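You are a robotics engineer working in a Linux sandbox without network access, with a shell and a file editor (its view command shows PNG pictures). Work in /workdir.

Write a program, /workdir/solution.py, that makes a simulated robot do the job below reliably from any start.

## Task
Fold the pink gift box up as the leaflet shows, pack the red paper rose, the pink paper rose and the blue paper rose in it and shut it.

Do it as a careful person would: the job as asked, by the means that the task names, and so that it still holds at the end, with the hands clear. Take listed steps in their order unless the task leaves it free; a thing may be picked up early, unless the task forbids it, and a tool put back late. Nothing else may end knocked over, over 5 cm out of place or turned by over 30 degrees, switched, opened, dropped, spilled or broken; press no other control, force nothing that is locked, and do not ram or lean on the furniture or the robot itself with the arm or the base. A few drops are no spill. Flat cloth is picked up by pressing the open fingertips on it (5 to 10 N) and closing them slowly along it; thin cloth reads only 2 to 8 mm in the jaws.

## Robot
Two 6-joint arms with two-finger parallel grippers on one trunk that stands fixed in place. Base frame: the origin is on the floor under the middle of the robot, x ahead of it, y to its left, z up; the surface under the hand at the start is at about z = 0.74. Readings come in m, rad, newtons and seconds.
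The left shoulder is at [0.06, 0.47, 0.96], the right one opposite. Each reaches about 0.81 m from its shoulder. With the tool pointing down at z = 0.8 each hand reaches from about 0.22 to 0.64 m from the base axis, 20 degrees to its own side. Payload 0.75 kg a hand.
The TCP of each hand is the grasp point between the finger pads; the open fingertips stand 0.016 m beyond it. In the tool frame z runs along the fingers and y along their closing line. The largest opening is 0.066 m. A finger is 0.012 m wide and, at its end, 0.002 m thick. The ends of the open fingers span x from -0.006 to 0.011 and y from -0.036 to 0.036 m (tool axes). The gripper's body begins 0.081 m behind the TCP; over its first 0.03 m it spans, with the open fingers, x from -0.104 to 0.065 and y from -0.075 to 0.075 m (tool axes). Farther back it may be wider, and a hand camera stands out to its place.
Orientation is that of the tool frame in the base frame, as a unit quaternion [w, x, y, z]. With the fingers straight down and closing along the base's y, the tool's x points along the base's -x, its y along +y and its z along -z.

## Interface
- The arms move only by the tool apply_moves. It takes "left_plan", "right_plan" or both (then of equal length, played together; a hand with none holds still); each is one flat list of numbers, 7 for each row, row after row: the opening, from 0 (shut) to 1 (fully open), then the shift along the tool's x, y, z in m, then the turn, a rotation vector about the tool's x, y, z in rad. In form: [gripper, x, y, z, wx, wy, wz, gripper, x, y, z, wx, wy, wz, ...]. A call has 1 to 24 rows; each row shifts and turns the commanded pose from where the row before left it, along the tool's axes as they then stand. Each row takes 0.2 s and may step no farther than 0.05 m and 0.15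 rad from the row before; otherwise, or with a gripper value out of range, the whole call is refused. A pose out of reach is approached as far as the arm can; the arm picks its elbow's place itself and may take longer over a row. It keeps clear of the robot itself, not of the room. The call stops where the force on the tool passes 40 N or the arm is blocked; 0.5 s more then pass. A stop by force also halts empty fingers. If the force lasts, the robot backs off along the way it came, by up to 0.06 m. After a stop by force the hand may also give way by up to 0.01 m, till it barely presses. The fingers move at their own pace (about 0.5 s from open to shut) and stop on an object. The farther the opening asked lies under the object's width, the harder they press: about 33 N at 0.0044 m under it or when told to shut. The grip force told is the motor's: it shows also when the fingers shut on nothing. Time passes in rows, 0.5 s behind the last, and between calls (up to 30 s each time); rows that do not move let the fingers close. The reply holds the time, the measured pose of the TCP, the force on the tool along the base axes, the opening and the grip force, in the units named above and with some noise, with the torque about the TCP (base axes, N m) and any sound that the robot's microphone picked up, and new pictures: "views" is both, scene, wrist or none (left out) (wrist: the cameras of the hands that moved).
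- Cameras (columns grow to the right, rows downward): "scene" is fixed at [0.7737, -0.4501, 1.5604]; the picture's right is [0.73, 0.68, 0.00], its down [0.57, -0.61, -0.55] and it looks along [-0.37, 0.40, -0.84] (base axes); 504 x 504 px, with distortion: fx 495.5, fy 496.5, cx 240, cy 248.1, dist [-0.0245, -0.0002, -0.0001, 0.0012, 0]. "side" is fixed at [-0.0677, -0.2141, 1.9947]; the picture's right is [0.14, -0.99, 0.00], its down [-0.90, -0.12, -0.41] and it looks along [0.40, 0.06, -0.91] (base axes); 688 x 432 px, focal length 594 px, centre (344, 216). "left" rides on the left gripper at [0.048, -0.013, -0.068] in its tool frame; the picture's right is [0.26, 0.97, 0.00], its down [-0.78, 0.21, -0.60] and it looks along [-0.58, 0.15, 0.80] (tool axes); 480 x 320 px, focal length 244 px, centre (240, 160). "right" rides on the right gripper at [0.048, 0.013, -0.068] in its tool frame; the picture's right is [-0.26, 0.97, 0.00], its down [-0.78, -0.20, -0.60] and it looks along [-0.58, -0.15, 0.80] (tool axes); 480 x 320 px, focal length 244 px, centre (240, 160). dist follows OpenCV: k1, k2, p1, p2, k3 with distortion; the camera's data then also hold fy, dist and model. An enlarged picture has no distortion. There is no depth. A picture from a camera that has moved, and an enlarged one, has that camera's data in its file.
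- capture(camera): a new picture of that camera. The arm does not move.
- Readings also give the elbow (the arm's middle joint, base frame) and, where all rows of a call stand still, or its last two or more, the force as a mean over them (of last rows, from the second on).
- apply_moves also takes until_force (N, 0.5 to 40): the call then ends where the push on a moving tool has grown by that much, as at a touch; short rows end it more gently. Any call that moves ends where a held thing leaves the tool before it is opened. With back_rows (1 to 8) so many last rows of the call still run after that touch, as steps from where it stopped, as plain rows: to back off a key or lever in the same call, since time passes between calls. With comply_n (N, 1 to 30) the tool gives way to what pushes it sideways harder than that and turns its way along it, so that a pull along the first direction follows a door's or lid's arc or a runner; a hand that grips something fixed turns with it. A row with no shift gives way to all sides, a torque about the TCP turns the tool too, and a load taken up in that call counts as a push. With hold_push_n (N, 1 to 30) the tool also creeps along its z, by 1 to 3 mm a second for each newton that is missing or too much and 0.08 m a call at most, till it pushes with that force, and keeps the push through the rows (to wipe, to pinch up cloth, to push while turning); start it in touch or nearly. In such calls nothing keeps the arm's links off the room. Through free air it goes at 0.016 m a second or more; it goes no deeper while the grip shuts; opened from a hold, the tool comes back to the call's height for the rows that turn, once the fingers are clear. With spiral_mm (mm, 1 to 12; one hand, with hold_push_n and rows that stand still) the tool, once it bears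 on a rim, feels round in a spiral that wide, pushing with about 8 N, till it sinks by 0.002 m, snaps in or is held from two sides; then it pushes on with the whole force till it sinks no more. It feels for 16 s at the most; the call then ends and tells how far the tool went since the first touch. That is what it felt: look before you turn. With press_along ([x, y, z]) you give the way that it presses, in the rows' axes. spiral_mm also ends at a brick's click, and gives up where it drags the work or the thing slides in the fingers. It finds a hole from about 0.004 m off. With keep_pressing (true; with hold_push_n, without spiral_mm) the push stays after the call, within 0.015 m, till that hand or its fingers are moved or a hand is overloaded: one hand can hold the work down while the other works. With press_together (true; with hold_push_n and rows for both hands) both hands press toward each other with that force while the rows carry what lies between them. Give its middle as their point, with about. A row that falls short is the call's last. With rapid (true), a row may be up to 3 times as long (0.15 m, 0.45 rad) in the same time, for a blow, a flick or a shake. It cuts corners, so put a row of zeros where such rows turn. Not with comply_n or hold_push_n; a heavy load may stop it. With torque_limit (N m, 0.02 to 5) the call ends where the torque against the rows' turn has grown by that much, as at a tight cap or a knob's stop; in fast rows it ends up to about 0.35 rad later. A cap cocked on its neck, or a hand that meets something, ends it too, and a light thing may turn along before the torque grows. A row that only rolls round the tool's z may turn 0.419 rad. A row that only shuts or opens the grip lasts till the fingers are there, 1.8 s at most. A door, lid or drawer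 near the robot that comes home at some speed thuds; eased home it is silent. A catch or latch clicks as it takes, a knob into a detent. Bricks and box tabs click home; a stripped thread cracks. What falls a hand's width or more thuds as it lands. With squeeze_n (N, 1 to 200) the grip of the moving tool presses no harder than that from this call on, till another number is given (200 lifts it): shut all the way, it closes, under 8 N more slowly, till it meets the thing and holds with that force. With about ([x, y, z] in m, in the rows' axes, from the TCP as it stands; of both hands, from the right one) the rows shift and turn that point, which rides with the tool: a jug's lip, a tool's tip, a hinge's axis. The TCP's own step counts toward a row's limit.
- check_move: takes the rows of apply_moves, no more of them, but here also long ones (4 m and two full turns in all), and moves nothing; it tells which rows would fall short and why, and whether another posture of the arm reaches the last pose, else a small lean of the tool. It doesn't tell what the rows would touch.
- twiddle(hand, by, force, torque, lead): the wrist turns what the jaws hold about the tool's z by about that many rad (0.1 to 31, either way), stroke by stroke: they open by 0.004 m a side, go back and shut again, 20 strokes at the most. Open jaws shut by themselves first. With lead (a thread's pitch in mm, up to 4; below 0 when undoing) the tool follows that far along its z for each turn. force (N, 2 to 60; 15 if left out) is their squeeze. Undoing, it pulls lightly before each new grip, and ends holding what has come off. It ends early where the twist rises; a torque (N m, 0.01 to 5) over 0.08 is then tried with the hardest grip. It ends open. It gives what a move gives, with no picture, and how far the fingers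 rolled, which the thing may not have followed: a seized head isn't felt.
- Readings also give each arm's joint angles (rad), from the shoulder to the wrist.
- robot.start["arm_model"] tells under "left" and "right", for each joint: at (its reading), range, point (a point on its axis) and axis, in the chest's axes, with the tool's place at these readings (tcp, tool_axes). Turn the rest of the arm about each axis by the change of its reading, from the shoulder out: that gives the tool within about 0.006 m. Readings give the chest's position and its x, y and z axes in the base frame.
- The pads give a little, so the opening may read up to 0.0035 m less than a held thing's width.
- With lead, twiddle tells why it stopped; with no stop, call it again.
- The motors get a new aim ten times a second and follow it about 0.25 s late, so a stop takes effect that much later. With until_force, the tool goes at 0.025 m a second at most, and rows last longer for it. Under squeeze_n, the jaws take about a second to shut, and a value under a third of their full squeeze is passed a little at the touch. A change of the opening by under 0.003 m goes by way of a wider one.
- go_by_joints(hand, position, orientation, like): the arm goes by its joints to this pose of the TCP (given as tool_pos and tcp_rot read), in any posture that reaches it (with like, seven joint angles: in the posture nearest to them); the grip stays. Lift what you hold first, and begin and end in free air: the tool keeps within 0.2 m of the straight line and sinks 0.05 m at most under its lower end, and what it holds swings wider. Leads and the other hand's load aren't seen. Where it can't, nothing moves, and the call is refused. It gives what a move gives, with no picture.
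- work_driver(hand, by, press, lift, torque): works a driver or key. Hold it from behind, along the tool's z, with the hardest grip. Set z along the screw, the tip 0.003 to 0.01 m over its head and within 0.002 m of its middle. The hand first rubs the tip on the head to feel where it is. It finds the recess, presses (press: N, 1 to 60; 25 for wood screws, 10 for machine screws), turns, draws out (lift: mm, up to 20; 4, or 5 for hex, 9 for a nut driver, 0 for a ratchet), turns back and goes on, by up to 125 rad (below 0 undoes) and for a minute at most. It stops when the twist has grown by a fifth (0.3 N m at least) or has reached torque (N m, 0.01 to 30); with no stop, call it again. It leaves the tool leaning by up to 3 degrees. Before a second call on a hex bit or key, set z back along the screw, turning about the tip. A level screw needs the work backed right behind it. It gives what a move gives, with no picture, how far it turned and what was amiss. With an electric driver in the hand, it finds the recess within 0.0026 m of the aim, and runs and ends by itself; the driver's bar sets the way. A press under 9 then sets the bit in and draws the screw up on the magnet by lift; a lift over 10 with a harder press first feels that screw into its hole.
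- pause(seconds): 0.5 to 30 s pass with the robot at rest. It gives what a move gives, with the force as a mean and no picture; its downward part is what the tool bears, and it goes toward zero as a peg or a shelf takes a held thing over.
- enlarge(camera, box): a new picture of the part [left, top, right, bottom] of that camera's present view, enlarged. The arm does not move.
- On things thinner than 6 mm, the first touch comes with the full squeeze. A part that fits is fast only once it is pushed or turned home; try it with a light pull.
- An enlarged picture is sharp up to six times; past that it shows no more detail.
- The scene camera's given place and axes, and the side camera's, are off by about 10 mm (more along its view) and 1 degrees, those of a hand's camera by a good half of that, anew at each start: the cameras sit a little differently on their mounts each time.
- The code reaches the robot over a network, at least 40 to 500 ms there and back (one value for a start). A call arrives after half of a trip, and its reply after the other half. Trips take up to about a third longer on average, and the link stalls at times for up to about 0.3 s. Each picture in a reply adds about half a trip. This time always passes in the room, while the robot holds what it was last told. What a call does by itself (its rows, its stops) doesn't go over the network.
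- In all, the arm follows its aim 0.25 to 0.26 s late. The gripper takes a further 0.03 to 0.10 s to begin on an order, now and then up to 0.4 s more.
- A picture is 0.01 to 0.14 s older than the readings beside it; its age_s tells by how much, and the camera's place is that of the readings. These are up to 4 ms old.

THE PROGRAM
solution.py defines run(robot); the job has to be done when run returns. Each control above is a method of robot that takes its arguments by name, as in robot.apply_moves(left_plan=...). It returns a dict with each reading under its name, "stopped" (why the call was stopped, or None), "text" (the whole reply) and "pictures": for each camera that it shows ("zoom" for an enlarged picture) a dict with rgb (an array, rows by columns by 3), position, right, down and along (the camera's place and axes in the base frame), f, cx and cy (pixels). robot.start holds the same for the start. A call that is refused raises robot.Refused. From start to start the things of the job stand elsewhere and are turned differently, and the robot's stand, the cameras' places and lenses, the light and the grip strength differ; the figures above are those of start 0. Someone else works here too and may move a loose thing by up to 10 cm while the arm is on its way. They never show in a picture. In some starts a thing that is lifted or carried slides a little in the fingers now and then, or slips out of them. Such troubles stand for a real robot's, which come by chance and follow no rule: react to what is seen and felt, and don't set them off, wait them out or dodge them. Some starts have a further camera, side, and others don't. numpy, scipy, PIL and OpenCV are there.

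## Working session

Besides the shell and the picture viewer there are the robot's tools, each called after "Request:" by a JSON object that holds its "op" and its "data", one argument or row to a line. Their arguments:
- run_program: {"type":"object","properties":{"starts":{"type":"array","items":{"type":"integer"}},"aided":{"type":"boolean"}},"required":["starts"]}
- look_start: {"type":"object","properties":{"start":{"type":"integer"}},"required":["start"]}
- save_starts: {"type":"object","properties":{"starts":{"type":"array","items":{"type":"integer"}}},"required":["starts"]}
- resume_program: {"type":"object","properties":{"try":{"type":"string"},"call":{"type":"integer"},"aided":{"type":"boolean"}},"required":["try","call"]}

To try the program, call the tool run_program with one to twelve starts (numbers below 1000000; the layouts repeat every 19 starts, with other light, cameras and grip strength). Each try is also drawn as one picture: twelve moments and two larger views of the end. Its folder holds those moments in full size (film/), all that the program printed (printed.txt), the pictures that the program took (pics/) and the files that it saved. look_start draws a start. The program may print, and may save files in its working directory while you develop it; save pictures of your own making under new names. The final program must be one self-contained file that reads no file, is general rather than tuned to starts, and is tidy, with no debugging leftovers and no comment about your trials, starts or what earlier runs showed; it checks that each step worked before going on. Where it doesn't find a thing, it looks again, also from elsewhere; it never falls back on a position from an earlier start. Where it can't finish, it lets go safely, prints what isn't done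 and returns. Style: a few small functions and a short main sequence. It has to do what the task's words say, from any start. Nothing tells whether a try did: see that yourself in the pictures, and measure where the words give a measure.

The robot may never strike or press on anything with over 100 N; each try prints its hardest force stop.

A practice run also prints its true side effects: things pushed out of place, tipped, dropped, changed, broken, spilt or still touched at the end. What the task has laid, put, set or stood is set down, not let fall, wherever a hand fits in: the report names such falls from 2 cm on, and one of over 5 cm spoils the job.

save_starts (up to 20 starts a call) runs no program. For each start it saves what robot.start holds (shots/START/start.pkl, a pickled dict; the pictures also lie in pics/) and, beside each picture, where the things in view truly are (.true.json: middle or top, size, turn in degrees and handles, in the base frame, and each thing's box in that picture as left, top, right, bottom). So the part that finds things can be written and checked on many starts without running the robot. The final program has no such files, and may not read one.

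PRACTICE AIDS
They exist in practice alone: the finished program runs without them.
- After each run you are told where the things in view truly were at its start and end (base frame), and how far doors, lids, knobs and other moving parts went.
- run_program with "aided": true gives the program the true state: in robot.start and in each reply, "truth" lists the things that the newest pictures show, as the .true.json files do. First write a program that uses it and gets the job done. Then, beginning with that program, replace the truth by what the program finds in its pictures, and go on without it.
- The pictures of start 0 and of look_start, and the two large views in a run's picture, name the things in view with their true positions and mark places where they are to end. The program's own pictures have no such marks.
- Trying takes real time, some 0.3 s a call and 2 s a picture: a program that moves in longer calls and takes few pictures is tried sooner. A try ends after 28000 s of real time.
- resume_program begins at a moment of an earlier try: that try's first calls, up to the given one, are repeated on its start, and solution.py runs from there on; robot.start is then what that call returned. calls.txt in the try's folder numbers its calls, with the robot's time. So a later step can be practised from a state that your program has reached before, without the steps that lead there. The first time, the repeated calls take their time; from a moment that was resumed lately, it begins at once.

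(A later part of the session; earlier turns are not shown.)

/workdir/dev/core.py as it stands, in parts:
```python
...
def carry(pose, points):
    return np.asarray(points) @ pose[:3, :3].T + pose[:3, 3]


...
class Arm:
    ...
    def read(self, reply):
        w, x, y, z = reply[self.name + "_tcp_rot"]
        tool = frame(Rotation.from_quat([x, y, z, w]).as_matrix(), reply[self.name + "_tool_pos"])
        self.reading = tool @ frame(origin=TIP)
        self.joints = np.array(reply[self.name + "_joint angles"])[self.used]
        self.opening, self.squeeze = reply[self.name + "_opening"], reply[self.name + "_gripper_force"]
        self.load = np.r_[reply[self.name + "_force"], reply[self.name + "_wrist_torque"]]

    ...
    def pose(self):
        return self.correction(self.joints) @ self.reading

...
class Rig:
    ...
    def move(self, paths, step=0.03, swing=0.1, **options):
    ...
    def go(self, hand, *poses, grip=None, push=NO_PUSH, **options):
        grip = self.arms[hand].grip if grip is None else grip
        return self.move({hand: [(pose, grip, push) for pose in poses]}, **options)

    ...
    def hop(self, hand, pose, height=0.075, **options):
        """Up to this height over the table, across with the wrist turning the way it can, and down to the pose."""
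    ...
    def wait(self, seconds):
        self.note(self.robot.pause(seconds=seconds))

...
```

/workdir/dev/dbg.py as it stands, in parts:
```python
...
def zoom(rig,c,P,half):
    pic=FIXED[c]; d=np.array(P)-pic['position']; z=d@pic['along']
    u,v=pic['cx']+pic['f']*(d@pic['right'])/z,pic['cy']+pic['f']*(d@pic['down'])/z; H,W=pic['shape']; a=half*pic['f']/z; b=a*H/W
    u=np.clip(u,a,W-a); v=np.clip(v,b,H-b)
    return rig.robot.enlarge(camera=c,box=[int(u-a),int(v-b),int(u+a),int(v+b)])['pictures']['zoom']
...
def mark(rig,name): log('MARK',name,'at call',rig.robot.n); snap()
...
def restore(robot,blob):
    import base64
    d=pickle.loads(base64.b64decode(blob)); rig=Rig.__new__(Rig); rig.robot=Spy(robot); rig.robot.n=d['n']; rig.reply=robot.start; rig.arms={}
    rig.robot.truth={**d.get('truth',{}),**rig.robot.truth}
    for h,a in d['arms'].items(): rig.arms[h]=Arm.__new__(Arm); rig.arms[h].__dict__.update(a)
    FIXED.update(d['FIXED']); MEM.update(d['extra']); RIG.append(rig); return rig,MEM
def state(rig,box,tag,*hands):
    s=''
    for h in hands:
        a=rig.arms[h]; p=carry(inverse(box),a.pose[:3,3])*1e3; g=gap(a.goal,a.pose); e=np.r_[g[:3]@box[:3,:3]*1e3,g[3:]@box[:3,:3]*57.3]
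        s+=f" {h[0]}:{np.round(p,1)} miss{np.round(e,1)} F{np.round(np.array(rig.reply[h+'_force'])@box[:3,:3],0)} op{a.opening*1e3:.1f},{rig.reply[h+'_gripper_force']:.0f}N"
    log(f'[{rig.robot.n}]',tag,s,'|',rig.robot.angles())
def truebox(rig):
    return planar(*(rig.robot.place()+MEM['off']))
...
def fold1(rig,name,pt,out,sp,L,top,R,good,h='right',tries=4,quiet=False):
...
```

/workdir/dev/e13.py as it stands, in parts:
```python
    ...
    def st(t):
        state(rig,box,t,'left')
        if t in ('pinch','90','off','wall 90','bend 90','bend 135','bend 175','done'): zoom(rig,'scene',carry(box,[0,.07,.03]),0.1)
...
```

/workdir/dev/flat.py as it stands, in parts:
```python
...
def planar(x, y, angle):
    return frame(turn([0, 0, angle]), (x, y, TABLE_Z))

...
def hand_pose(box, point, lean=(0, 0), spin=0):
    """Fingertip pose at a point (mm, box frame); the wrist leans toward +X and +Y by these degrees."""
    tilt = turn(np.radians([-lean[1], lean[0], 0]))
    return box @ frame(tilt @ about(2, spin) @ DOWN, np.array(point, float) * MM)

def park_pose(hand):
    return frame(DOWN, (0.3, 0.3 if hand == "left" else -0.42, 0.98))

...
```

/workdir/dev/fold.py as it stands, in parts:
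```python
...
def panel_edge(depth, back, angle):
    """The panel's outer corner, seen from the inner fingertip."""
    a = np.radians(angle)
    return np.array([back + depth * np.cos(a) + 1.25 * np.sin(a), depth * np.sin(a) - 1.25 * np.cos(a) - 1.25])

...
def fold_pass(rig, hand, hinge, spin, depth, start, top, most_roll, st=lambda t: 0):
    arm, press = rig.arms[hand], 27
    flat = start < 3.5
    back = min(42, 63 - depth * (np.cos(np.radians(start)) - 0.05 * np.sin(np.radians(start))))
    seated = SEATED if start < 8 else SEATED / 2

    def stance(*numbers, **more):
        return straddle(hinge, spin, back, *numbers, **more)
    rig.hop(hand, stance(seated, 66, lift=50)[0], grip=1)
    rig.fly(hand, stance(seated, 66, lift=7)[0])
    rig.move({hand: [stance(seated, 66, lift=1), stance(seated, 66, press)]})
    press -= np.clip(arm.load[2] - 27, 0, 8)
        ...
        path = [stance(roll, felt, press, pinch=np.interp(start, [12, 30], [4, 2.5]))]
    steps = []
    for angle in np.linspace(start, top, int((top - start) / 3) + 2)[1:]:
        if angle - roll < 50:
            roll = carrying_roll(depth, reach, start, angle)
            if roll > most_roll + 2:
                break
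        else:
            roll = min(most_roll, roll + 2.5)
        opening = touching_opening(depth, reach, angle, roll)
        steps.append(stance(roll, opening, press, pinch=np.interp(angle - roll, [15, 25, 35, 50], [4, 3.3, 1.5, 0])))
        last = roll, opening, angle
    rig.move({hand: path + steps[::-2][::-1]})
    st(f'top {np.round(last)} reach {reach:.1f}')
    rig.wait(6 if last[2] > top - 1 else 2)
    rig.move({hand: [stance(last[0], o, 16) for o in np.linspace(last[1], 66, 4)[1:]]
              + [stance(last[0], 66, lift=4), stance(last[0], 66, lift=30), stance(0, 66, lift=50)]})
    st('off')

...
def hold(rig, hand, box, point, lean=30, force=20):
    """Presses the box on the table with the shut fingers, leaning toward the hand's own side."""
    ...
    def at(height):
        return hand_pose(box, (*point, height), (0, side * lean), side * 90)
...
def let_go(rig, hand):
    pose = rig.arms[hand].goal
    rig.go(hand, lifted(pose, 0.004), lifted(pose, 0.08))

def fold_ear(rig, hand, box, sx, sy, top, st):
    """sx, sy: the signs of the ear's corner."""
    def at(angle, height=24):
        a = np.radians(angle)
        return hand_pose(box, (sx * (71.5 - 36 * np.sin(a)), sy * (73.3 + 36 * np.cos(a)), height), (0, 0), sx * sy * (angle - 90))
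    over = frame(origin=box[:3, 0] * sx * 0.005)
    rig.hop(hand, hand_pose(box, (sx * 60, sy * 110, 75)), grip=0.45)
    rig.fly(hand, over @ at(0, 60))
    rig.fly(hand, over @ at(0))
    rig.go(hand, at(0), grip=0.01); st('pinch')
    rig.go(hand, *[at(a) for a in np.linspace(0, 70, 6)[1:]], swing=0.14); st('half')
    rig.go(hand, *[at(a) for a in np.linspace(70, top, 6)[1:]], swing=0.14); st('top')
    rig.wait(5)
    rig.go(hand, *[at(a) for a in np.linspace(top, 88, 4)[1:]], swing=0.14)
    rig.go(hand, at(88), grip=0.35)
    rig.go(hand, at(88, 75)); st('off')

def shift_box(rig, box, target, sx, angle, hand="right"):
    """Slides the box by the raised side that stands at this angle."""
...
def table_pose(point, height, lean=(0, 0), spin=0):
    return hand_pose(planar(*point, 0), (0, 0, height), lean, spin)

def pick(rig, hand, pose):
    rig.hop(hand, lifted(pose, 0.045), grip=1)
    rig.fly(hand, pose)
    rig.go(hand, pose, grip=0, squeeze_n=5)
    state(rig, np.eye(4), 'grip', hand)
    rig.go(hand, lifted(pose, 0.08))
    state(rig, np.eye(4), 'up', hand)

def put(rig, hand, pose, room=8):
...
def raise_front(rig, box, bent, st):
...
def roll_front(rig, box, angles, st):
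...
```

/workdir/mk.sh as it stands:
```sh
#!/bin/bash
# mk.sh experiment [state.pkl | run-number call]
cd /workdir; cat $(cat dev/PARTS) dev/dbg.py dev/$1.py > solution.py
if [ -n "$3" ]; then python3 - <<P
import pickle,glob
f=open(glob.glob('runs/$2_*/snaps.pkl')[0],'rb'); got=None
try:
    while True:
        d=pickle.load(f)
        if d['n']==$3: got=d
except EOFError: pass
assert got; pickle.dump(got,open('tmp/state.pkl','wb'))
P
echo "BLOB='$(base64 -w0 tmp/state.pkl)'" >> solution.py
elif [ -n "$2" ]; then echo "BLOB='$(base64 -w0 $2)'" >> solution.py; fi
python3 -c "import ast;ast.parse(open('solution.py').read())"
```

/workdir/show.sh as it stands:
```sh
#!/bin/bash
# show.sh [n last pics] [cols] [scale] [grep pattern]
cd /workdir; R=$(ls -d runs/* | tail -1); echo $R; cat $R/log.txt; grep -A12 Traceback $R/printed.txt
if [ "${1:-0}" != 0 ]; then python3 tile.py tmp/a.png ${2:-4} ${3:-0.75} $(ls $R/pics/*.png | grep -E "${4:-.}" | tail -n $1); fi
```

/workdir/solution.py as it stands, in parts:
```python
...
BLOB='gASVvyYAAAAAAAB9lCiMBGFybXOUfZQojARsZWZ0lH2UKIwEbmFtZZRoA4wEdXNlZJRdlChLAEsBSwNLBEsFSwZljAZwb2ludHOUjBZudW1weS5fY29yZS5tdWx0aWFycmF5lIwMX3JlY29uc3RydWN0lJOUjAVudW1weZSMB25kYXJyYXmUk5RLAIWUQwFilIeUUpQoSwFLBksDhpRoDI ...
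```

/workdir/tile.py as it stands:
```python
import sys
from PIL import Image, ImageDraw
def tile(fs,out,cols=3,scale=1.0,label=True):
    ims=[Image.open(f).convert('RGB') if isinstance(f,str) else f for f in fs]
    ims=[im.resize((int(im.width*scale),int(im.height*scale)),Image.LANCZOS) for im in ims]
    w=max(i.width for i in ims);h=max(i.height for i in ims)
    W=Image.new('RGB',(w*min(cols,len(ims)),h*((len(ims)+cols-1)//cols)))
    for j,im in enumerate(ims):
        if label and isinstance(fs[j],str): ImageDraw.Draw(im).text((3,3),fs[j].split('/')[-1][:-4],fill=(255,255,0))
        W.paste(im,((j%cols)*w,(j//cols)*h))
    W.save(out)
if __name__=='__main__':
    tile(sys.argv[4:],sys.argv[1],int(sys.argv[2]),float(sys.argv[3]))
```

View /workdir/tmp/a.png

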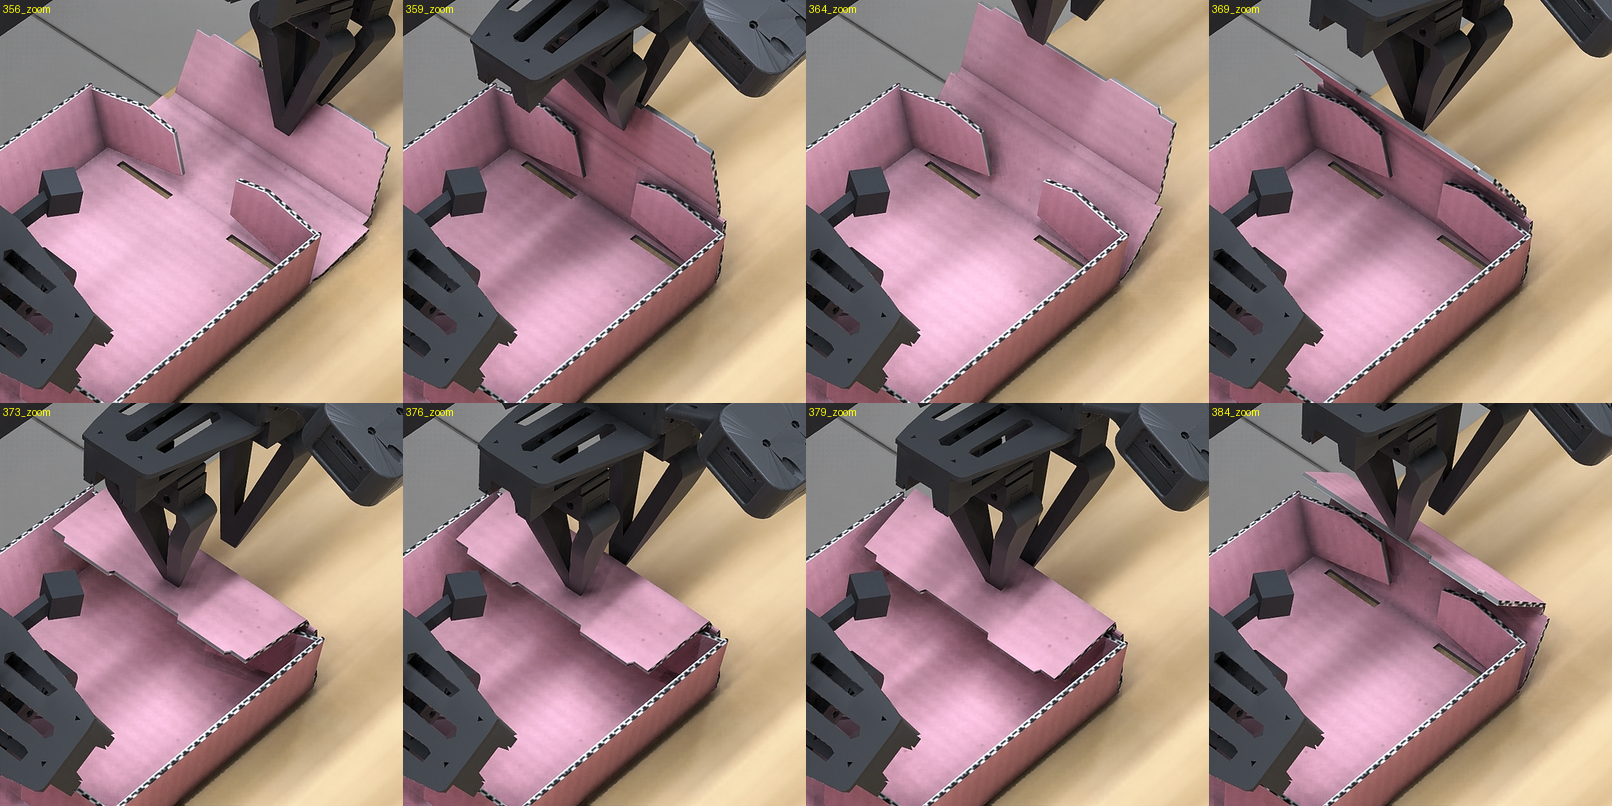

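```bash
cd /workdir
python3 - <<'P'
s=open('dev/fold.py').read()
s=s.replace('''            roll = min(most_roll, roll + 2.5)
''','''            x, z = panel_edge(min(0.6 * depth, reach - 9), reach, angle)
            roll = min(most_roll, roll + 2.5, np.degrees(np.arctan2(z, x)) if angle > 120 else 90)
            x, z = panel_edge(depth, reach, angle)
            if x + (z - 2) * np.tan(np.radians(roll + 4)) < 1.5:
                break
''')
s=s.replace("rig.wait(6 if last[2] > top - 1 else 2)","rig.wait(6 if last[2] > 145 else 2)")
open('dev/fold.py','w').write(s)
P
cat > dev/e14.py <<'P'
def run(robot):
    rig,ex=restore(robot,BLOB)
    fold1(rig,'left side',(71.5,0),0,90,43.2,165,33,88,tries=1); state(rig,truebox(rig),'')
    fold1(rig,'right side',(-71.5,0),180,-90,43.2,175,33,88,tries=1); state(rig,truebox(rig),'')
P
./mk.sh e14 030 162;  python3 dry.py 1 2>&1 | tail -2
```

```text
dry ok
```

Request:
{"op": "resume_program", "data": {
  "try": "030_start1",
  "call": 162,
  "aided": true
}}

```text
start 1: the program ran to its end; ended at 321 s after 16 calls; force stops 0; side effects: none; picture: runs/038_start1/film.png
truly, at the start (base frame, m): pink gift box middle [0.354, -0.061, 0.741], turned 171.0 degrees; paper rose middle [0.533, 0.154, 0.753], turned -14.0 degrees; pink gift box inside top [0.354, -0.063, 0.743], turned 171.0 degrees; paper rose middle [0.345, 0.172, 0.754], turned 61.0 degrees; paper rose middle [0.631, 0.075, 0.754], turned 99.0 degrees; glue applicator middle [0.52, 0.275, 0.804], turned -90.0 degrees; fringed pompom middle [0.39, 0.3, 0.751], turned 90.0 degrees; pink gift box inner wall middle [0.378, 0.084, 0.741], turned to 0.0 degrees (shut 90.0, open 0.0); pink gift box wall top middle [0.374, 0.06, 0.741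], turned to 0.0 degrees (shut 90.0, open 0.0); pink gift box back wall middle [0.338, -0.158, 0.741], turned to -0.0 degrees (shut 90.0, open 0.0); pink gift box right back ear middle [0.247, -0.143, 0.741], turned to 0.0 degrees (shut 90.0, open 0.0); pink gift box front wall middle [0.37, 0.036, 0.741], turned to -0.0 degrees (shut 90.0, open 0.0); pink gift box right front ear middle [0.278, 0.052, 0.741], turned to -0.0 degrees (shut 90.0, open 0.0); pink gift box right side middle [0.262, -0.047, 0.741], turned to -0.0 degrees (shut 90.0, open 0.0); pink gift box left back ear middle [0.43, -0.173, 0.741], turned to 0.0 degrees (shut 90.0, open 0.0); pink gift box lid middle [0.324, -0.25, 0.741], turned to 0.0 degrees (shut 90.0, open 0.0)
truly, at the end (base frame, m): pink gift box middle [0.341, -0.065, 0.741], turned 171.0 degrees; paper rose middle [0.533, 0.154, 0.753], turned -14.0 degrees; pink gift box inside top [0.341, -0.066, 0.743], turned 171.0 degrees; paper rose middle [0.345, 0.172, 0.754], turned 61.0 degrees; paper rose middle [0.631, 0.075, 0.754], turned 99.0 degrees; pink gift box right side middle [0.272, -0.054, 0.763], turned to 93.0 degrees (shut 90.0, open 0.0); pink gift box right front ear middle [0.272, 0.043, 0.764], turned to -33.8 degrees (shut 90.0, open 0.0); pink gift box right back ear middle [0.244, -0.144, 0.764], turned to -34.1 degrees (shut 90.0, open 0.0); pink gift box front wall middle [0.357, 0.032, 0.742], turned to 0.4 degrees (shut 90.0, open 0.0); pink gift box back wall middle [0.326, -0.162, 0.741], turned to 0.0 degrees (shut 90.0, open 0.0); pink gift box left side middle [0.413, -0.076, 0.763], turned to 87.3 degrees (shut 90.0, open 0.0); pink gift box wall top middle [0.36, 0.057, 0.742], turned to -0.1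 degrees (shut 90.0, open 0.0); pink gift box inner wall middle [0.364, 0.081, 0.742], turned to -0.0 degrees (shut 90.0, open 0.0); pink gift box left front ear middle [0.432, 0.022, 0.763], turned to -8.7 degrees (shut 90.0, open 0.0); pink gift box left back ear middle [0.402, -0.173, 0.763], turned to -9.0 degrees (shut 90.0, open 0.0); pink gift box right lid wing middle [0.229, -0.244, 0.742], turned to -0.0 degrees (shut 90.0, open 0.0)
truly, parts that move: pink gift box inner wall turns from 90 (shut) to 0 (open) degrees: 0 at the start, 0 to 0 on the way, -0 at the end; pink gift box wall top turns from 90 (shut) to 0 (open) degrees: 0 at the start, -0.1 to 0 on the way, -0.1 at the end; pink gift box back wall turns from 90 (shut) to 0 (open) degrees: -0 at the start, -0 to 0.2 on the way, 0 at the end; pink gift box right back ear turns from 90 (shut) to 0 (open) degrees: 0 at the start, -72.4 to 0 on the way, -34.1 at the end; pink gift box front wall turns from 90 (shut) to 0 (open) degrees: -0 at the start, -0 to 0.6 on the way, 0.4 at the end; pink gift box right front ear turns from 90 (shut) to 0 (open) degrees: -0 at the start, -72 to -0 on the way, -33.8 at the end; pink gift box right side turns from 90 (shut) to 0 (open) degrees: -0 at the start, -0 to 161.2 on the way, 93 at the end; pink gift box left back ear turns from 90 (shut) to 0 (open) degrees: 0 at the start, -27.2 to 0.7 on the way, -9 at the end
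```

```bash
cd /workdir; ./show.sh
```

```text
runs/038_start1
[166] press [-41.6   2.2] [24.3  0.9] miss [-0. -0. -0.] -0.0 F [-1. -1. 21.] op 65.9 1N a= [82.6] [0.344, -0.064] 171.0
[167] close [-41.4   2.2] [1.5 1.4] miss [ 1. -0. -0.] 0.0 F [ 2.  4. 21.] op 42.9 3N a= [85.3] [0.345, -0.064] 171.0
[168] top [ 21.  17. 165.] reach 42.0 [-36.5   8.4] [-18.8  15.5] miss [ 7. -1.  6.] -0.5 F [ 2. -1. 24.] op 19.1 6N a= [143.3] [0.345, -0.064] 171.0
[170] off [-37.5  52.1] [28.3 51.9] miss [ 2. -1. -1.] 0.2 F [-5. -7.  1.] op 65.8 0N a= [87.6] [0.342, -0.064] 171.0
[170]   | Ls=87.6 Rs=77.6 LF=-8.7 LB=-9.0 box=[0.342, -0.064, 0.741],171.0,0
[174] press [-40.5   2.5] [25.3  1.2] miss [ 0. -0.  0.] -0.0 F [-2. -2. 18.] op 65.8 0N a= [77.6] [0.342, -0.064] 171.0
[175] close [-40.4   2.2] [5.8 1.4] miss [ 3.  1. -0.] -0.1 F [ 1.  6. 20.] op 46.2 0N a= [79.5] [0.339, -0.064] 171.0
[176] top [ 16.  16. 169.] reach 42.0 [-36.6   9. ] [-19.   14.3] miss [8. 1. 7.] -0.5 F [ 1.  2. 38.] op 18.4 8N a= [146.8] [0.339, -0.064] 171.0
[178] off [-41.4  52.6] [24.7 52.7] miss [ 0. -3.  0.] -0.1 F [-2. -7. -3.] op 66.1 0N a= [93.0] [0.341, -0.065] 171.0
[178]   | Ls=87.3 Rs=93.0 LF=-8.7 RF=-33.8 LB=-9.0 RB=-34.1 box=[0.341, -0.065, 0.741],171.0,0
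```

```bash
cd /workdir; python3 - <<'P'
s=open('dev/fold.py').read()
s=s.replace("min(0.6 * depth, reach - 9)","min(0.72 * depth, reach - 9)")
s=s.replace("steps.append(stance(roll, opening, press, pinch","steps.append(stance(roll, opening, press - np.interp(angle, [135, 160], [0, 6]), pinch")
s=s.replace("    rig.wait(6 if last[2] > 145 else 2)\n","    for _ in range(3 if last[2] > 145 else 1):\n        rig.wait(2); st('wait')\n")
s=s.replace("""    rig.move({hand: [stance(last[0], o, 16) for o in np.linspace(last[1], 66, 4)[1:]]
              + [stance""","""    for o in np.linspace(last[1], 66, 4)[1:]:
        rig.move({hand: [stance(last[0], o, 16)]}); st('open')
    rig.move({hand: [stance""")
s=s.replace("    back = min(42, 63","    back = min(46, 63")
open('dev/fold.py','w').write(s)
P
cat > dev/e14.py <<'P'
def run(robot):
    rig,ex=restore(robot,BLOB)
    fold1(rig,'left side',(71.5,0),0,90,43.2,168,33,88,tries=1); state(rig,truebox(rig),'')
    fold1(rig,'right side',(-71.5,0),180,-90,43.2,168,33,88,tries=1); state(rig,truebox(rig),'')
P
./mk.sh e14 030 162;  python3 dry.py 1 2>&1 | tail -2
```

```text
dry ok
```

Request:
{"op": "resume_program", "data": {
  "try": "030_start1",
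  "call": 162,
  "aided": true
}}

```text
start 1: the program ran to its end; ended at 330 s after 26 calls; force stops 0; side effects: none; picture: runs/039_start1/film.png
truly, at the start (base frame, m): pink gift box middle [0.354, -0.061, 0.741], turned 171.0 degrees; paper rose middle [0.533, 0.154, 0.753], turned -14.0 degrees; pink gift box inside top [0.354, -0.063, 0.743], turned 171.0 degrees; paper rose middle [0.345, 0.172, 0.754], turned 61.0 degrees; paper rose middle [0.631, 0.075, 0.754], turned 99.0 degrees; glue applicator middle [0.52, 0.275, 0.804], turned -90.0 degrees; fringed pompom middle [0.39, 0.3, 0.751], turned 90.0 degrees; pink gift box inner wall middle [0.378, 0.084, 0.741], turned to 0.0 degrees (shut 90.0, open 0.0); pink gift box wall top middle [0.374, 0.06, 0.741], turned to 0.0 degrees (shut 90.0, open 0.0); pink gift box back wall middle [0.338, -0.158, 0.741], turned to -0.0 degrees (shut 90.0, open 0.0); pink gift box right back ear middle [0.247, -0.143, 0.741], turned to 0.0 degrees (shut 90.0, open 0.0); pink gift box front wall middle [0.37, 0.036, 0.741], turned to -0.0 degrees (shut 90.0, open 0.0); pink gift box right front ear middle [0.278, 0.052, 0.741], turned to -0.0 degrees (shut 90.0, open 0.0); pink gift box right side middle [0.262, -0.047, 0.741], turned to -0.0 degrees (shut 90.0, open 0.0); pink gift box left back ear middle [0.43, -0.173, 0.741], turned to 0.0 degrees (shut 90.0, open 0.0); pink gift box lid middle [0.324, -0.25, 0.741], turned to 0.0 degrees (shut 90.0, open 0.0)
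truly, at the end (base frame, m): pink gift box middle [0.345, -0.065, 0.742], turned 171.0 degrees; paper rose middle [0.533, 0.154, 0.753], turned -14.0 degrees; pink gift box inside top [0.344, -0.066, 0.743], turned 171.0 degrees; paper rose middle [0.345, 0.172, 0.754], turned 61.0 degrees; paper rose middle [0.631, 0.075, 0.754], turned 99.0 degrees; pink gift box right side middle [0.275, -0.053, 0.763], turned to 92.6 degrees (shut 90.0, open 0.0); pink gift box right front ear middle [0.277, 0.044, 0.764], turned to -31.5 degrees (shut 90.0, open 0.0); pink gift box right back ear middle [0.247, -0.144, 0.763], turned to -31.8 degrees (shut 90.0, open 0.0); pink gift box front wall middle [0.36, 0.032, 0.742], turned to 0.4 degrees (shut 90.0, open 0.0); pink gift box back wall middle [0.329, -0.162, 0.742], turned to -0.0 degrees (shut 90.0, open 0.0); pink gift box left side middle [0.416, -0.076, 0.763], turned to 88.1 degrees (shut 90.0, open 0.0); pink gift box wall top middle [0.364, 0.057, 0.742], turned to -0.1 degrees (shut 90.0, open 0.0); pink gift box inner wall middle [0.368, 0.081, 0.742], turned to -0.1 degrees (shut 90.0, open 0.0); pink gift box left front ear middle [0.438, 0.021, 0.763], turned to -12.5 degrees (shut 90.0, open 0.0); pink gift box left back ear middle [0.405, -0.173, 0.763], turned to -12.9 degrees (shut 90.0, open 0.0); pink gift box right lid wing middle [0.231, -0.243, 0.742], turned to -0.0 degrees (shut 90.0, open 0.0)
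truly, parts that move: pink gift box inner wall turns from 90 (shut) to 0 (open) degrees: 0 at the start, -0.1 to 0 on the way, -0.1 at the end; pink gift box wall top turns from 90 (shut) to 0 (open) degrees: 0 at the start, -0.1 to 0 on the way, -0.1 at the end; pink gift box back wall turns from 90 (shut) to 0 (open) degrees: -0 at the start, -0 to 0.2 on the way, -0 at the end; pink gift box right back ear turns from 90 (shut) to 0 (open) degrees: 0 at the start, -68 to 0 on the way, -31.8 at the end; pink gift box front wall turns from 90 (shut) to 0 (open) degrees: -0 at the start, -0 to 0.6 on the way, 0.4 at the end; pink gift box right front ear turns from 90 (shut) to 0 (open) degrees: -0 at the start, -67.6 to -0 on the way, -31.5 at the end; pink gift box right side turns from 90 (shut) to 0 (open) degrees: -0 at the start, -0 to 160.2 on the way, 92.6 at the end; pink gift box left back ear turns from 90 (shut) to 0 (open) degrees: 0 at the start, -29.8 to 0.7 on the way, -12.9 at the end
```

```bash
cd /workdir; ./show.sh
```

```text
runs/039_start1
[166] press [-46.4   2.2] [19.5  1.1] miss [-2. -0. -0.] -0.2 F [ 0.  2. 22.] op 65.9 1N a= [82.6] [0.343, -0.065] 171.0
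[167] close [-46.5   2.2] [1.1 1.4] miss [-1. -0. -0.] -0.2 F [ 3.  6. 22.] op 47.6 5N a= [88.5] [0.344, -0.065] 171.0
[168] top [ 22.  16. 168.] reach 46.0 [-38.5  10.2] [-22.   17.2] miss [ 8. -1.  8.] -0.8 F [ 2. -1. 20.] op 17.9 5N a= [144.2] [0.344, -0.065] 171.0
[169] wait [-38.    9.6] [-21.9  16.3] miss [ 7. -1.  7.] -0.5 F [ 2. -1. 19.] op 17.5 5N a= [146.8] [0.343, -0.065] 171.0
[170] wait [-38.3   8.9] [-22.2  15.6] miss [ 7. -1.  6.] -0.4 F [ 1. -1. 19.] op 17.4 4N a= [148.4] [0.343, -0.065] 171.0
[171] wait [-38.4   8.8] [-22.3  15.5] miss [ 7. -1.  6.] -0.4 F [ 1. -1. 18.] op 17.4 4N a= [148.8] [0.343, -0.065] 171.0
[172] open [-46.5   3.3] [-16.   15.7] miss [-2. -2.  0.] 0.1 F [-3. -4. 11.] op 33.0 1N a= [140.3] [0.343, -0.065] 171.0
[173] open [-47.1   3.2] [-2.  21.6] miss [-3. -2.  0.] -0.1 F [-3. -3. 12.] op 48.7 0N a= [101.9] [0.343, -0.065] 171.0
[174] open [-46.7   2.9] [13.5 27.5] miss [-3. -2. -0.] -0.1 F [-3. -6. 11.] op 65.1 0N a= [88.4] [0.342, -0.065] 171.0
[175] off [-43.2  52.4] [22.4 52.5] miss [ 0. -2. -0.] -0.1 F [-5. -8.  2.] op 65.6 0N a= [88.4] [0.342, -0.065] 171.0
[175]   | Ls=88.4 Rs=77.6 LF=-12.5 LB=-12.9 fw=0.6 box=[0.342, -0.065, 0.741],171.0,0
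[179] press [-43.9   2.5] [21.7  1.5] miss [ 1. -0.  0.] -0.2 F [ 2.  8. 20.] op 65.6 0N a= [77.6] [0.342, -0.065] 171.0
[180] close [-43.6   2.4] [6.  1.8] miss [ 2. -0.  0.] -0.4 F [ 2.  5. 20.] op 49.6 1N a= [79.1] [0.34, -0.064] 171.0
[181] top [ 22.  16. 168.] reach 46.0 [-36.3   8.9] [-19.9  15.8] miss [ 9. -3.  6.] -0.5 F [ 2.  2. 31.] op 17.8 8N a= [146.0] [0.343, -0.063] 171.0
[182] wait [-37.    7.7] [-20.9  14.3] miss [ 8. -3.  5.] -0.1 F [ 3.  2. 25.] op 17.4 6N a= [149.9] [0.343, -0.063] 171.0
[183] wait [-37.8   6.8] [-21.8  13.2] miss [ 7. -3.  4.] 0.2 F [ 2. -0. 23.] op 17.2 6N a= [153.1] [0.343, -0.063] 171.0
[184] wait [-38.5   4.4] [-23.4  10.3] miss [ 6. -3.  1.] 0.6 F [ 1. -1. 19.] op 16.3 4N a= [160.2] [0.343, -0.063] 171.0
[185] open [-41.4   2.7] [-11.4  14.4] miss [ 2. -2. -1.] 0.8 F [-4. -6. 16.] op 32.2 0N a= [136.0] [0.344, -0.063] 171.0
[186] open [-41.6   2.8] [ 3.8 20.4] miss [ 0. -3. -1.] 0.9 F [-3. -8. 14.] op 48.7 0N a= [97.2] [0.345, -0.063] 171.0
[187] open [-41.6   2.7] [19.2 26.5] miss [-1. -3. -1.] 0.7 F [-3. -8. 13.] op 65.3 0N a= [92.7] [0.346, -0.063] 171.0
[188] off [-41.1  51.4] [24.8 51.5] miss [ 0. -3. -1.] -0.1 F [-2. -7. -2.] op 65.9 0N a= [92.6] [0.345, -0.065] 171.0
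[188]   | Ls=88.1 Rs=92.6 LF=-12.5 RF=-31.5 LB=-12.9 RB=-31.8 box=[0.345, -0.065, 0.742],171.0,0
```

```bash
cd /workdir
python3 - <<'P'
s=open('dev/fold.py').read()
s=s.replace("""    for o in np.linspace(last[1], 66, 4)[1:]:
        rig.move({hand: [stance(last[0], o, 16)]}); st('open')
    rig.move({hand: [stance""","""    rig.move({hand: [stance(last[0], o, 16) for o in np.linspace(last[1], 66, 4)[1:]]
              + [stance""")
s=s.replace("press - np.interp(angle, [135, 160], [0, 6])","press")
s=s.replace("""    for _ in range(3 if last[2] > 145 else 1):
        rig.wait(2); st('wait')
""","""    for _ in range(5 * (last[2] > 145)):
        if arm.pose[2, 3] < arm.goal[2, 3] + 0.0025:
            break
        rig.wait(2); st('wait')
    rig.wait(5 if last[2] > 145 else 2)
""")
s=s.replace("box[:3, 0] * sx * 0.005)","box[:3, 0] * sx * 0.011)").replace("(sx * 60, sy * 110, 75)), grip=0.45)","(sx * 60, sy * 110, 75)), grip=0.7)")
s=s.replace("rig.go(hand, at(0), grip=0.01); st('pinch')","rig.go(hand, at(0), grip=0.01, step=0.004); st('pinch')")
open('dev/fold.py','w').write(s)
P
cat > dev/e15.py <<'P'
def ears(rig,worker,holder,sy):
    box=truebox(rig)
    hold(rig,holder,box,(0,100 if sy<0 else -140),20); state(rig,box,'hold',holder)
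    for sx in (1,-1):
        box=truebox(rig)
        fold_ear(rig,worker,box,sx,sy,150,lambda t: t in ('pinch','off') and state(rig,box,t,worker))
    let_go(rig,holder); mark(rig,'ears')
def front(rig):
    box=truebox(rig)
    rig.hop('left',hand_pose(box,(0,165,80),(0,20)),grip=0.4)
    hold(rig,'right',box,(0,-30),30); mark(rig,'held')
    def st(t):
        state(rig,box,t,'left')
        if t in ('bend 90','bend 135','bend 175','done'): zoom(rig,'scene',carry(box,[0,.07,.03]),0.1)
    T=rig.robot.truth
    raise_front(rig,truebox(rig),T['wall top']['now']+T['inner wall']['now'],st); mark(rig,'up')
    roll_front(rig,truebox(rig),[T[k]['now'] for k in ('front wall','wall top','inner wall')],st)
    let_go(rig,'right'); mark(rig,'front')
def run(robot):
    rig,ex=restore(robot,BLOB)
    pick(rig,'left',table_pose((.345,.172),6))
    put(rig,'left',table_pose((.44,.22),6))
    shift_box(rig,truebox(rig),planar(.33,-.04,0),1,88); state(rig,truebox(rig),'shift')
    ears(rig,'right','left',-1)
    ears(rig,'left','right',1)
    rig.hop('right',park_pose('right'))
    fold1(rig,'wall top+inner wall',(0,123),90,90,44,148,30,12,'left',2,True)
    mark(rig,'raised')
    front(rig)
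P
./mk.sh e15 039 188;  python3 dry.py 1 2>&1 | tail -2
```

```text
dry ok
```

Request:
{"op": "resume_program", "data": {
  "try": "039_start1",
  "call": 188,
  "aided": true
}}

```text
start 1: the program ran to its end; ended at 575 s after 125 calls; force stops 0; side effects: none; picture: runs/040_start1/film.png
truly, at the start (base frame, m): pink gift box middle [0.354, -0.061, 0.741], turned 171.0 degrees; paper rose middle [0.533, 0.154, 0.753], turned -14.0 degrees; pink gift box inside top [0.354, -0.063, 0.743], turned 171.0 degrees; paper rose middle [0.345, 0.172, 0.754], turned 61.0 degrees; paper rose middle [0.631, 0.075, 0.754], turned 99.0 degrees; glue applicator middle [0.52, 0.275, 0.804], turned -90.0 degrees; fringed pompom middle [0.39, 0.3, 0.751], turned 90.0 degrees; pink gift box inner wall middle [0.378, 0.084, 0.741], turned to 0.0 degrees (shut 90.0, open 0.0); pink gift box wall top middle [0.374, 0.06, 0.741], turned to 0.0 degrees (shut 90.0, open 0.0); pink gift box back wall middle [0.338, -0.158, 0.741], turned to -0.0 degrees (shut 90.0, open 0.0); pink gift box right back ear middle [0.247, -0.143, 0.741], turned to 0.0 degrees (shut 90.0, open 0.0); pink gift box front wall middle [0.37, 0.036, 0.741], turned to -0.0 degrees (shut 90.0, open 0.0); pink gift box right front ear middle [0.278, 0.052, 0.741], turned to -0.0 degrees (shut 90.0, open 0.0); pink gift box right side middle [0.262, -0.047, 0.741], turned to -0.0 degrees (shut 90.0, open 0.0); pink gift box left back ear middle [0.43, -0.173, 0.741], turned to 0.0 degrees (shut 90.0, open 0.0); pink gift box lid middle [0.324, -0.25, 0.741], turned to 0.0 degrees (shut 90.0, open 0.0)
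truly, at the end (base frame, m): pink gift box middle [0.321, -0.061, 0.741], turned 179.0 degrees; paper rose middle [0.533, 0.154, 0.753], turned -14.0 degrees; pink gift box inside top [0.321, -0.062, 0.743], turned 179.0 degrees; paper rose middle [0.441, 0.219, 0.754], turned 61.0 degrees; paper rose middle [0.631, 0.075, 0.754], turned 99.0 degrees; pink gift box inner wall middle [0.323, 0.026, 0.797], turned to 29.3 degrees (shut 90.0, open 0.0); pink gift box wall top middle [0.323, 0.042, 0.779], turned to 54.1 degrees (shut 90.0, open 0.0); pink gift box front wall middle [0.323, 0.03, 0.759], turned to 51.6 degrees (shut 90.0, open 0.0); pink gift box left front ear middle [0.368, 0.013, 0.764], turned to 86.2 degrees (shut 90.0, open 0.0); pink gift box right front ear middle [0.279, 0.014, 0.762], turned to 88.4 degrees (shut 90.0, open 0.0); pink gift box left back ear middle [0.367, -0.136, 0.763], turned to 86.7 degrees (shut 90.0, open 0.0); pink gift box right back ear middle [0.273, -0.134, 0.762], turned to 86.8 degrees (shut 90.0, open 0.0); pink gift box back wall middle [0.319, -0.159, 0.742], turned to 0.0 degrees (shut 90.0, open 0.0); pink gift box left side middle [0.393, -0.062, 0.763], turned to 88.8 degrees (shut 90.0, open 0.0); pink gift box right side middle [0.25, -0.059, 0.763], turned to 91.6 degrees (shut 90.0, open 0.0); pink gift box lid middle [0.317, -0.252, 0.741], turned to -0.0 degrees (shut 90.0, open 0.0)
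truly, parts that move: pink gift box inner wall turns from 90 (shut) to 0 (open) degrees: 0 at the start, -0.3 to 58.6 on the way, 29.3 at the end; pink gift box wall top turns from 90 (shut) to 0 (open) degrees: 0 at the start, -0.1 to 98.3 on the way, 54.1 at the end; pink gift box back wall turns from 90 (shut) to 0 (open) degrees: -0 at the start, -0.9 to 0.8 on the way, 0 at the end; pink gift box right back ear turns from 90 (shut) to 0 (open) degrees: 0 at the start, -68 to 149.4 on the way, 86.8 at the end; pink gift box front wall turns from 90 (shut) to 0 (open) degrees: -0 at the start, -0.1 to 90.7 on the way, 51.6 at the end; pink gift box right front ear turns from 90 (shut) to 0 (open) degrees: -0 at the start, -67.6 to 150 on the way, 88.4 at the end; pink gift box right side turns from 90 (shut) to 0 (open) degrees: -0 at the start, -0 to 160.2 on the way, 91.6 at the end; pink gift box left back ear turns from 90 (shut) to 0 (open) degrees: 0 at the start, -29.8 to 149.6 on the way, 86.7 at the end
```

```bash
cd /workdir; ./show.sh 4 4 0.8 | sed 's/ LB=[0-9.]*//; s/ RB=[0-9.]*//; s/box=.*//'
```

```text
runs/040_start1
[192] grip  l:[345.3 172.6 745.2] miss[ 0.3  0.6 -0.8  0.3  0.3 -0. ] F[-0.  0.  2.] op38.3,7N | Ls=88.1 Rs=92.6 LF=-12.5 RF=-31.5-12.9-31.8 
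[193] up  l:[344.8 174.  825. ] miss[-0.2  2.  -1.   0.2  0.5 -0.2] F[ 0. -1. -4.] op38.3,6N | Ls=88.1 Rs=92.6 LF=-12.5 RF=-31.5-12.9-31.8 
[197] down  l:[440.1 218.8 745.6] miss[ 0.1 -1.2 -0.4 -0.2 -0.1 -0.2] F[-4.  2.  2.] op38.3,7N | Ls=88.1 Rs=92.6 LF=-12.5 RF=-31.5-31.8 
[206] shift  | Ls=87.4 Rs=92.6 LF=-12.5 RF=-31.5-12.9-31.8 
[210] hold  l:[ 2.7 99.1  5.1] miss[ 2.7 -0.9  2.1 -0.3 -0.3  0.2] F[-2.  4. 15.] op0.1,26N | Ls=87.4 Rs=92.6 LF=-12.5 RF=-31.5-12.9-31.8 
[215] pinch  r:[  72.3 -109.1   22.4] miss[ 0.8  0.2 -1.6 -0.3 -0.1  0.1] F[ 5.  5. -0.] op1.9,33N | Ls=89.6 Rs=92.5 LF=-12.5 RF=-31.4 
[221] off  r:[ 35.7 -77.7  71.1] miss[ 0.2 -3.1 -3.9 -0.8  0.3  0.1] F[-0.  1. -4.] op23.0,0N | Ls=88.6 Rs=92.5 LF=-12.5 RF=-31.4-31.7 
[226] pinch  r:[ -72.4 -112.1   23.2] miss[-0.9 -2.8 -0.8 -0.5  0.4  0.1] F[-3. -4.  2.] op1.8,33N | Ls=88.6 Rs=90.8 LF=-12.5 RF=-31.4 
[232] off  r:[-34.2 -78.5  70.8] miss[ 1.3 -4.  -4.2 -0.4  0.2 -0.2] F[ 0. -0. -4.] op22.9,0N | Ls=88.5 Rs=90.1 LF=-12.4 RF=-31.4 
MARK ears at call 233
[237] hold  r:[  -0.6 -139.7    4.2] miss[-0.6  0.3  1.2  0.  -0.  -0.4] F[-6. -4. 17.] op0.0,26N | Ls=88.5 Rs=90.1 LF=-12.4 RF=-31.4 
[242] pinch  l:[ 72.8 110.3  20.1] miss[ 1.3  1.  -3.9  0.4 -0.3  0.3] F[ 6. -7. -1.] op1.8,33N | Ls=89.9 
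[248] off  l:[36.1 77.  69.4] miss[ 0.6  2.5 -5.6  0.8  0.1 -0.1] F[ 0. -1. -4.] op22.6,0N | Ls=88.8 LF=86.2 
[253] pinch  l:[-73.  109.7  23.7] miss[-1.5  0.4 -0.3  0.4  0.5  0.3] F[-3.  5.  1.] op1.8,32N | Rs=90.3 LF=86.2 
[259] off  l:[-37.6  76.9  70.4] miss[-2.1  2.4 -4.6  0.5  0.6  0.7] F[-0. -0. -4.] op22.6,0N | Rs=90.4 LF=86.2 RF=87.2 
MARK ears at call 260
[270] top [31. 57. 48.] reach 19.5 [-8.7  5.2] [34.8 31.3] miss [ 4. -1.  0.] -0.1 F [13.  6. 25.] op 50.8 0N a= [21.4, 18.4] [0.324, -0.044] 180.0
[272] off [-11.5  51.1] [54.3 51.3] miss [ 0. -0. -1.] -0.1 F [-6. -5. -3.] op 65.8 0N a= [4.3, 3.2] [0.325, -0.048] 180.0
[277] top [31. 55. 55.] reach 19.9 [-7.9  6. ] [34.7 31.5] miss [ 4. -2.  1.] -0.1 F [16.  6. 26.] op 49.7 0N a= [23.9, 19.6] [0.323, -0.052] 178.0
[279] off [-6.5 50.2] [59.5 50.6] miss [-0.  0. -2.] -0.3 F [-6. -4. -2.] op 66.0 0N a= [7.6, 5.1] [0.323, -0.06] 178.0
MARK raised at call 279
MARK held at call 285
[288] scoop  l:[  6.3 134.9  24.7] miss[ 6.3  9.2 -4.8  0.6  0.3  0.8] F[-4. 10.  2.] op27.0,3N | Ls=87.9 Rs=92.1 LF=82.4 RF=87.5 fw=6.8 wt=21.7 iw=17.0 
[289] pinch  l:[  4.3 135.2  26.3] miss[ 4.3 -0.7  1.2 -0.4 -0.5  0.4] F[ 2. -3. -1.] op1.8,33N | Ls=87.9 Rs=92.1 LF=82.4 RF=87.4 fw=3.2 wt=28.6 iw=35.0 
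[290] 40  l:[  2.  124.2  52.7] miss[ 2.1  1.9 -4.9  0.2  0.3  0.5] F[-2.  3. -2.] op1.7,33N | Ls=87.9 Rs=91.9 LF=82.4 RF=87.9 fw=33.8 wt=18.4 iw=20.9 bw=0.8 
[291] 90  l:[ 4.  79.4 71.6] miss[ 4.   4.4 -4.5  0.5  0.3  0.6] F[-5. 10.  5.] op1.8,33N | Ls=85.6 Rs=91.9 LF=88.9 RF=89.4 fw=84.9 wt=7.3 iw=4.4 
[294] off  l:[  3.  106.8 113.1] miss[ 3.1 -0.5 -5.3  0.5  0.3 -0.2] F[ 0. -0. -4.] op29.8,0N | Ls=85.6 Rs=91.9 LF=86.2 RF=88.3 fw=47.7 wt=11.4 iw=13.7 
MARK up at call 294
[298] wall 90  l:[ 1.2 74.3 65.9] miss[ 2.2  4.6 -2.   0.8  0.2  0.3] F[-4.  7.  1.] op0.1,25N | Ls=85.5 Rs=91.8 LF=89.1 RF=89.5 fw=86.8 wt=14.3 iw=16.7 
[299] bend 50  l:[ 3.8 66.2 62.1] miss[ 4.8  2.7 -1.4  0.5 -0.2  0.2] F[-6.  9.  3.] op3.4,0N | Ls=85.5 Rs=91.8 LF=90.8 RF=90.1 fw=90.6 wt=24.2 iw=24.9 
[300] bend 70  l:[ 3.9 68.3 56.8] miss[ 4.9  1.2 -1.3  0.3 -0.3  0.3] F[ 4. -6.  2.] op29.0,0N | Ls=85.5 Rs=91.8 LF=92.0 RF=92.1 fw=90.7 wt=38.3 iw=32.2 
[301] bend 90  l:[ 3.9 68.5 50.7] miss[ 4.9  2.2  1.4  0.3 -0.5  0.1] F[-2.  7.  5.] op40.6,0N | Ls=85.4 Rs=91.8 LF=93.1 RF=92.1 fw=90.7 wt=51.3 iw=31.6 
[303] bend 115  l:[ 3.9 64.7 39. ] miss[ 5.   1.9  2.6 -0.2 -0.6  0.5] F[-3.  4.  6.] op36.4,0N | Ls=86.6 Rs=91.7 LF=94.3 RF=89.6 fw=89.7 wt=72.6 iw=32.4 
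[304] bend 135  l:[ 4.  65.2 30. ] miss[ 5.   1.6  2.8 -0.2 -0.6  0.6] F[ 1. -1.  6.] op29.0,1N | Ls=88.9 Rs=91.7 LF=93.8 RF=91.7 fw=90.6 wt=88.1 iw=36.4 
[306] bend 155  l:[ 4.3 68.5 25.1] miss[ 5.4  1.4  4.8 -0.3 -0.3  0.4] F[-0.  1. 10.] op21.6,5N | Ls=90.5 Rs=91.6 LF=92.3 RF=92.2 fw=90.6 wt=98.3 iw=45.1 
[307] bend 175  l:[ 4.5 71.1 24.5] miss[ 5.6 -0.6  8.1 -0.4 -0.4  0.4] F[ 2. -3.  7.] op16.5,22N | Ls=90.5 Rs=91.6 LF=89.6 RF=90.2 fw=89.4 wt=97.7 iw=58.6 
[309] squeeze  l:[ 4.5 71.2 24.5] miss[ 5.5 -0.4  8.1 -0.4 -0.4  0.4] F[ 2. -2.  6.] op16.5,21N | Ls=90.5 Rs=91.6 LF=89.5 RF=89.6 fw=89.2 wt=97.9 iw=58.6 
[311] done  l:[-1.1 74.3 69. ] miss[-0.   2.7 -7.3  0.7  0.1 -0.2] F[-0. -1. -3.] op26.4,0N | Ls=88.8 Rs=91.6 LF=86.4 RF=88.4 fw=52.4 wt=54.5 iw=29.3 
MARK front at call 313
```

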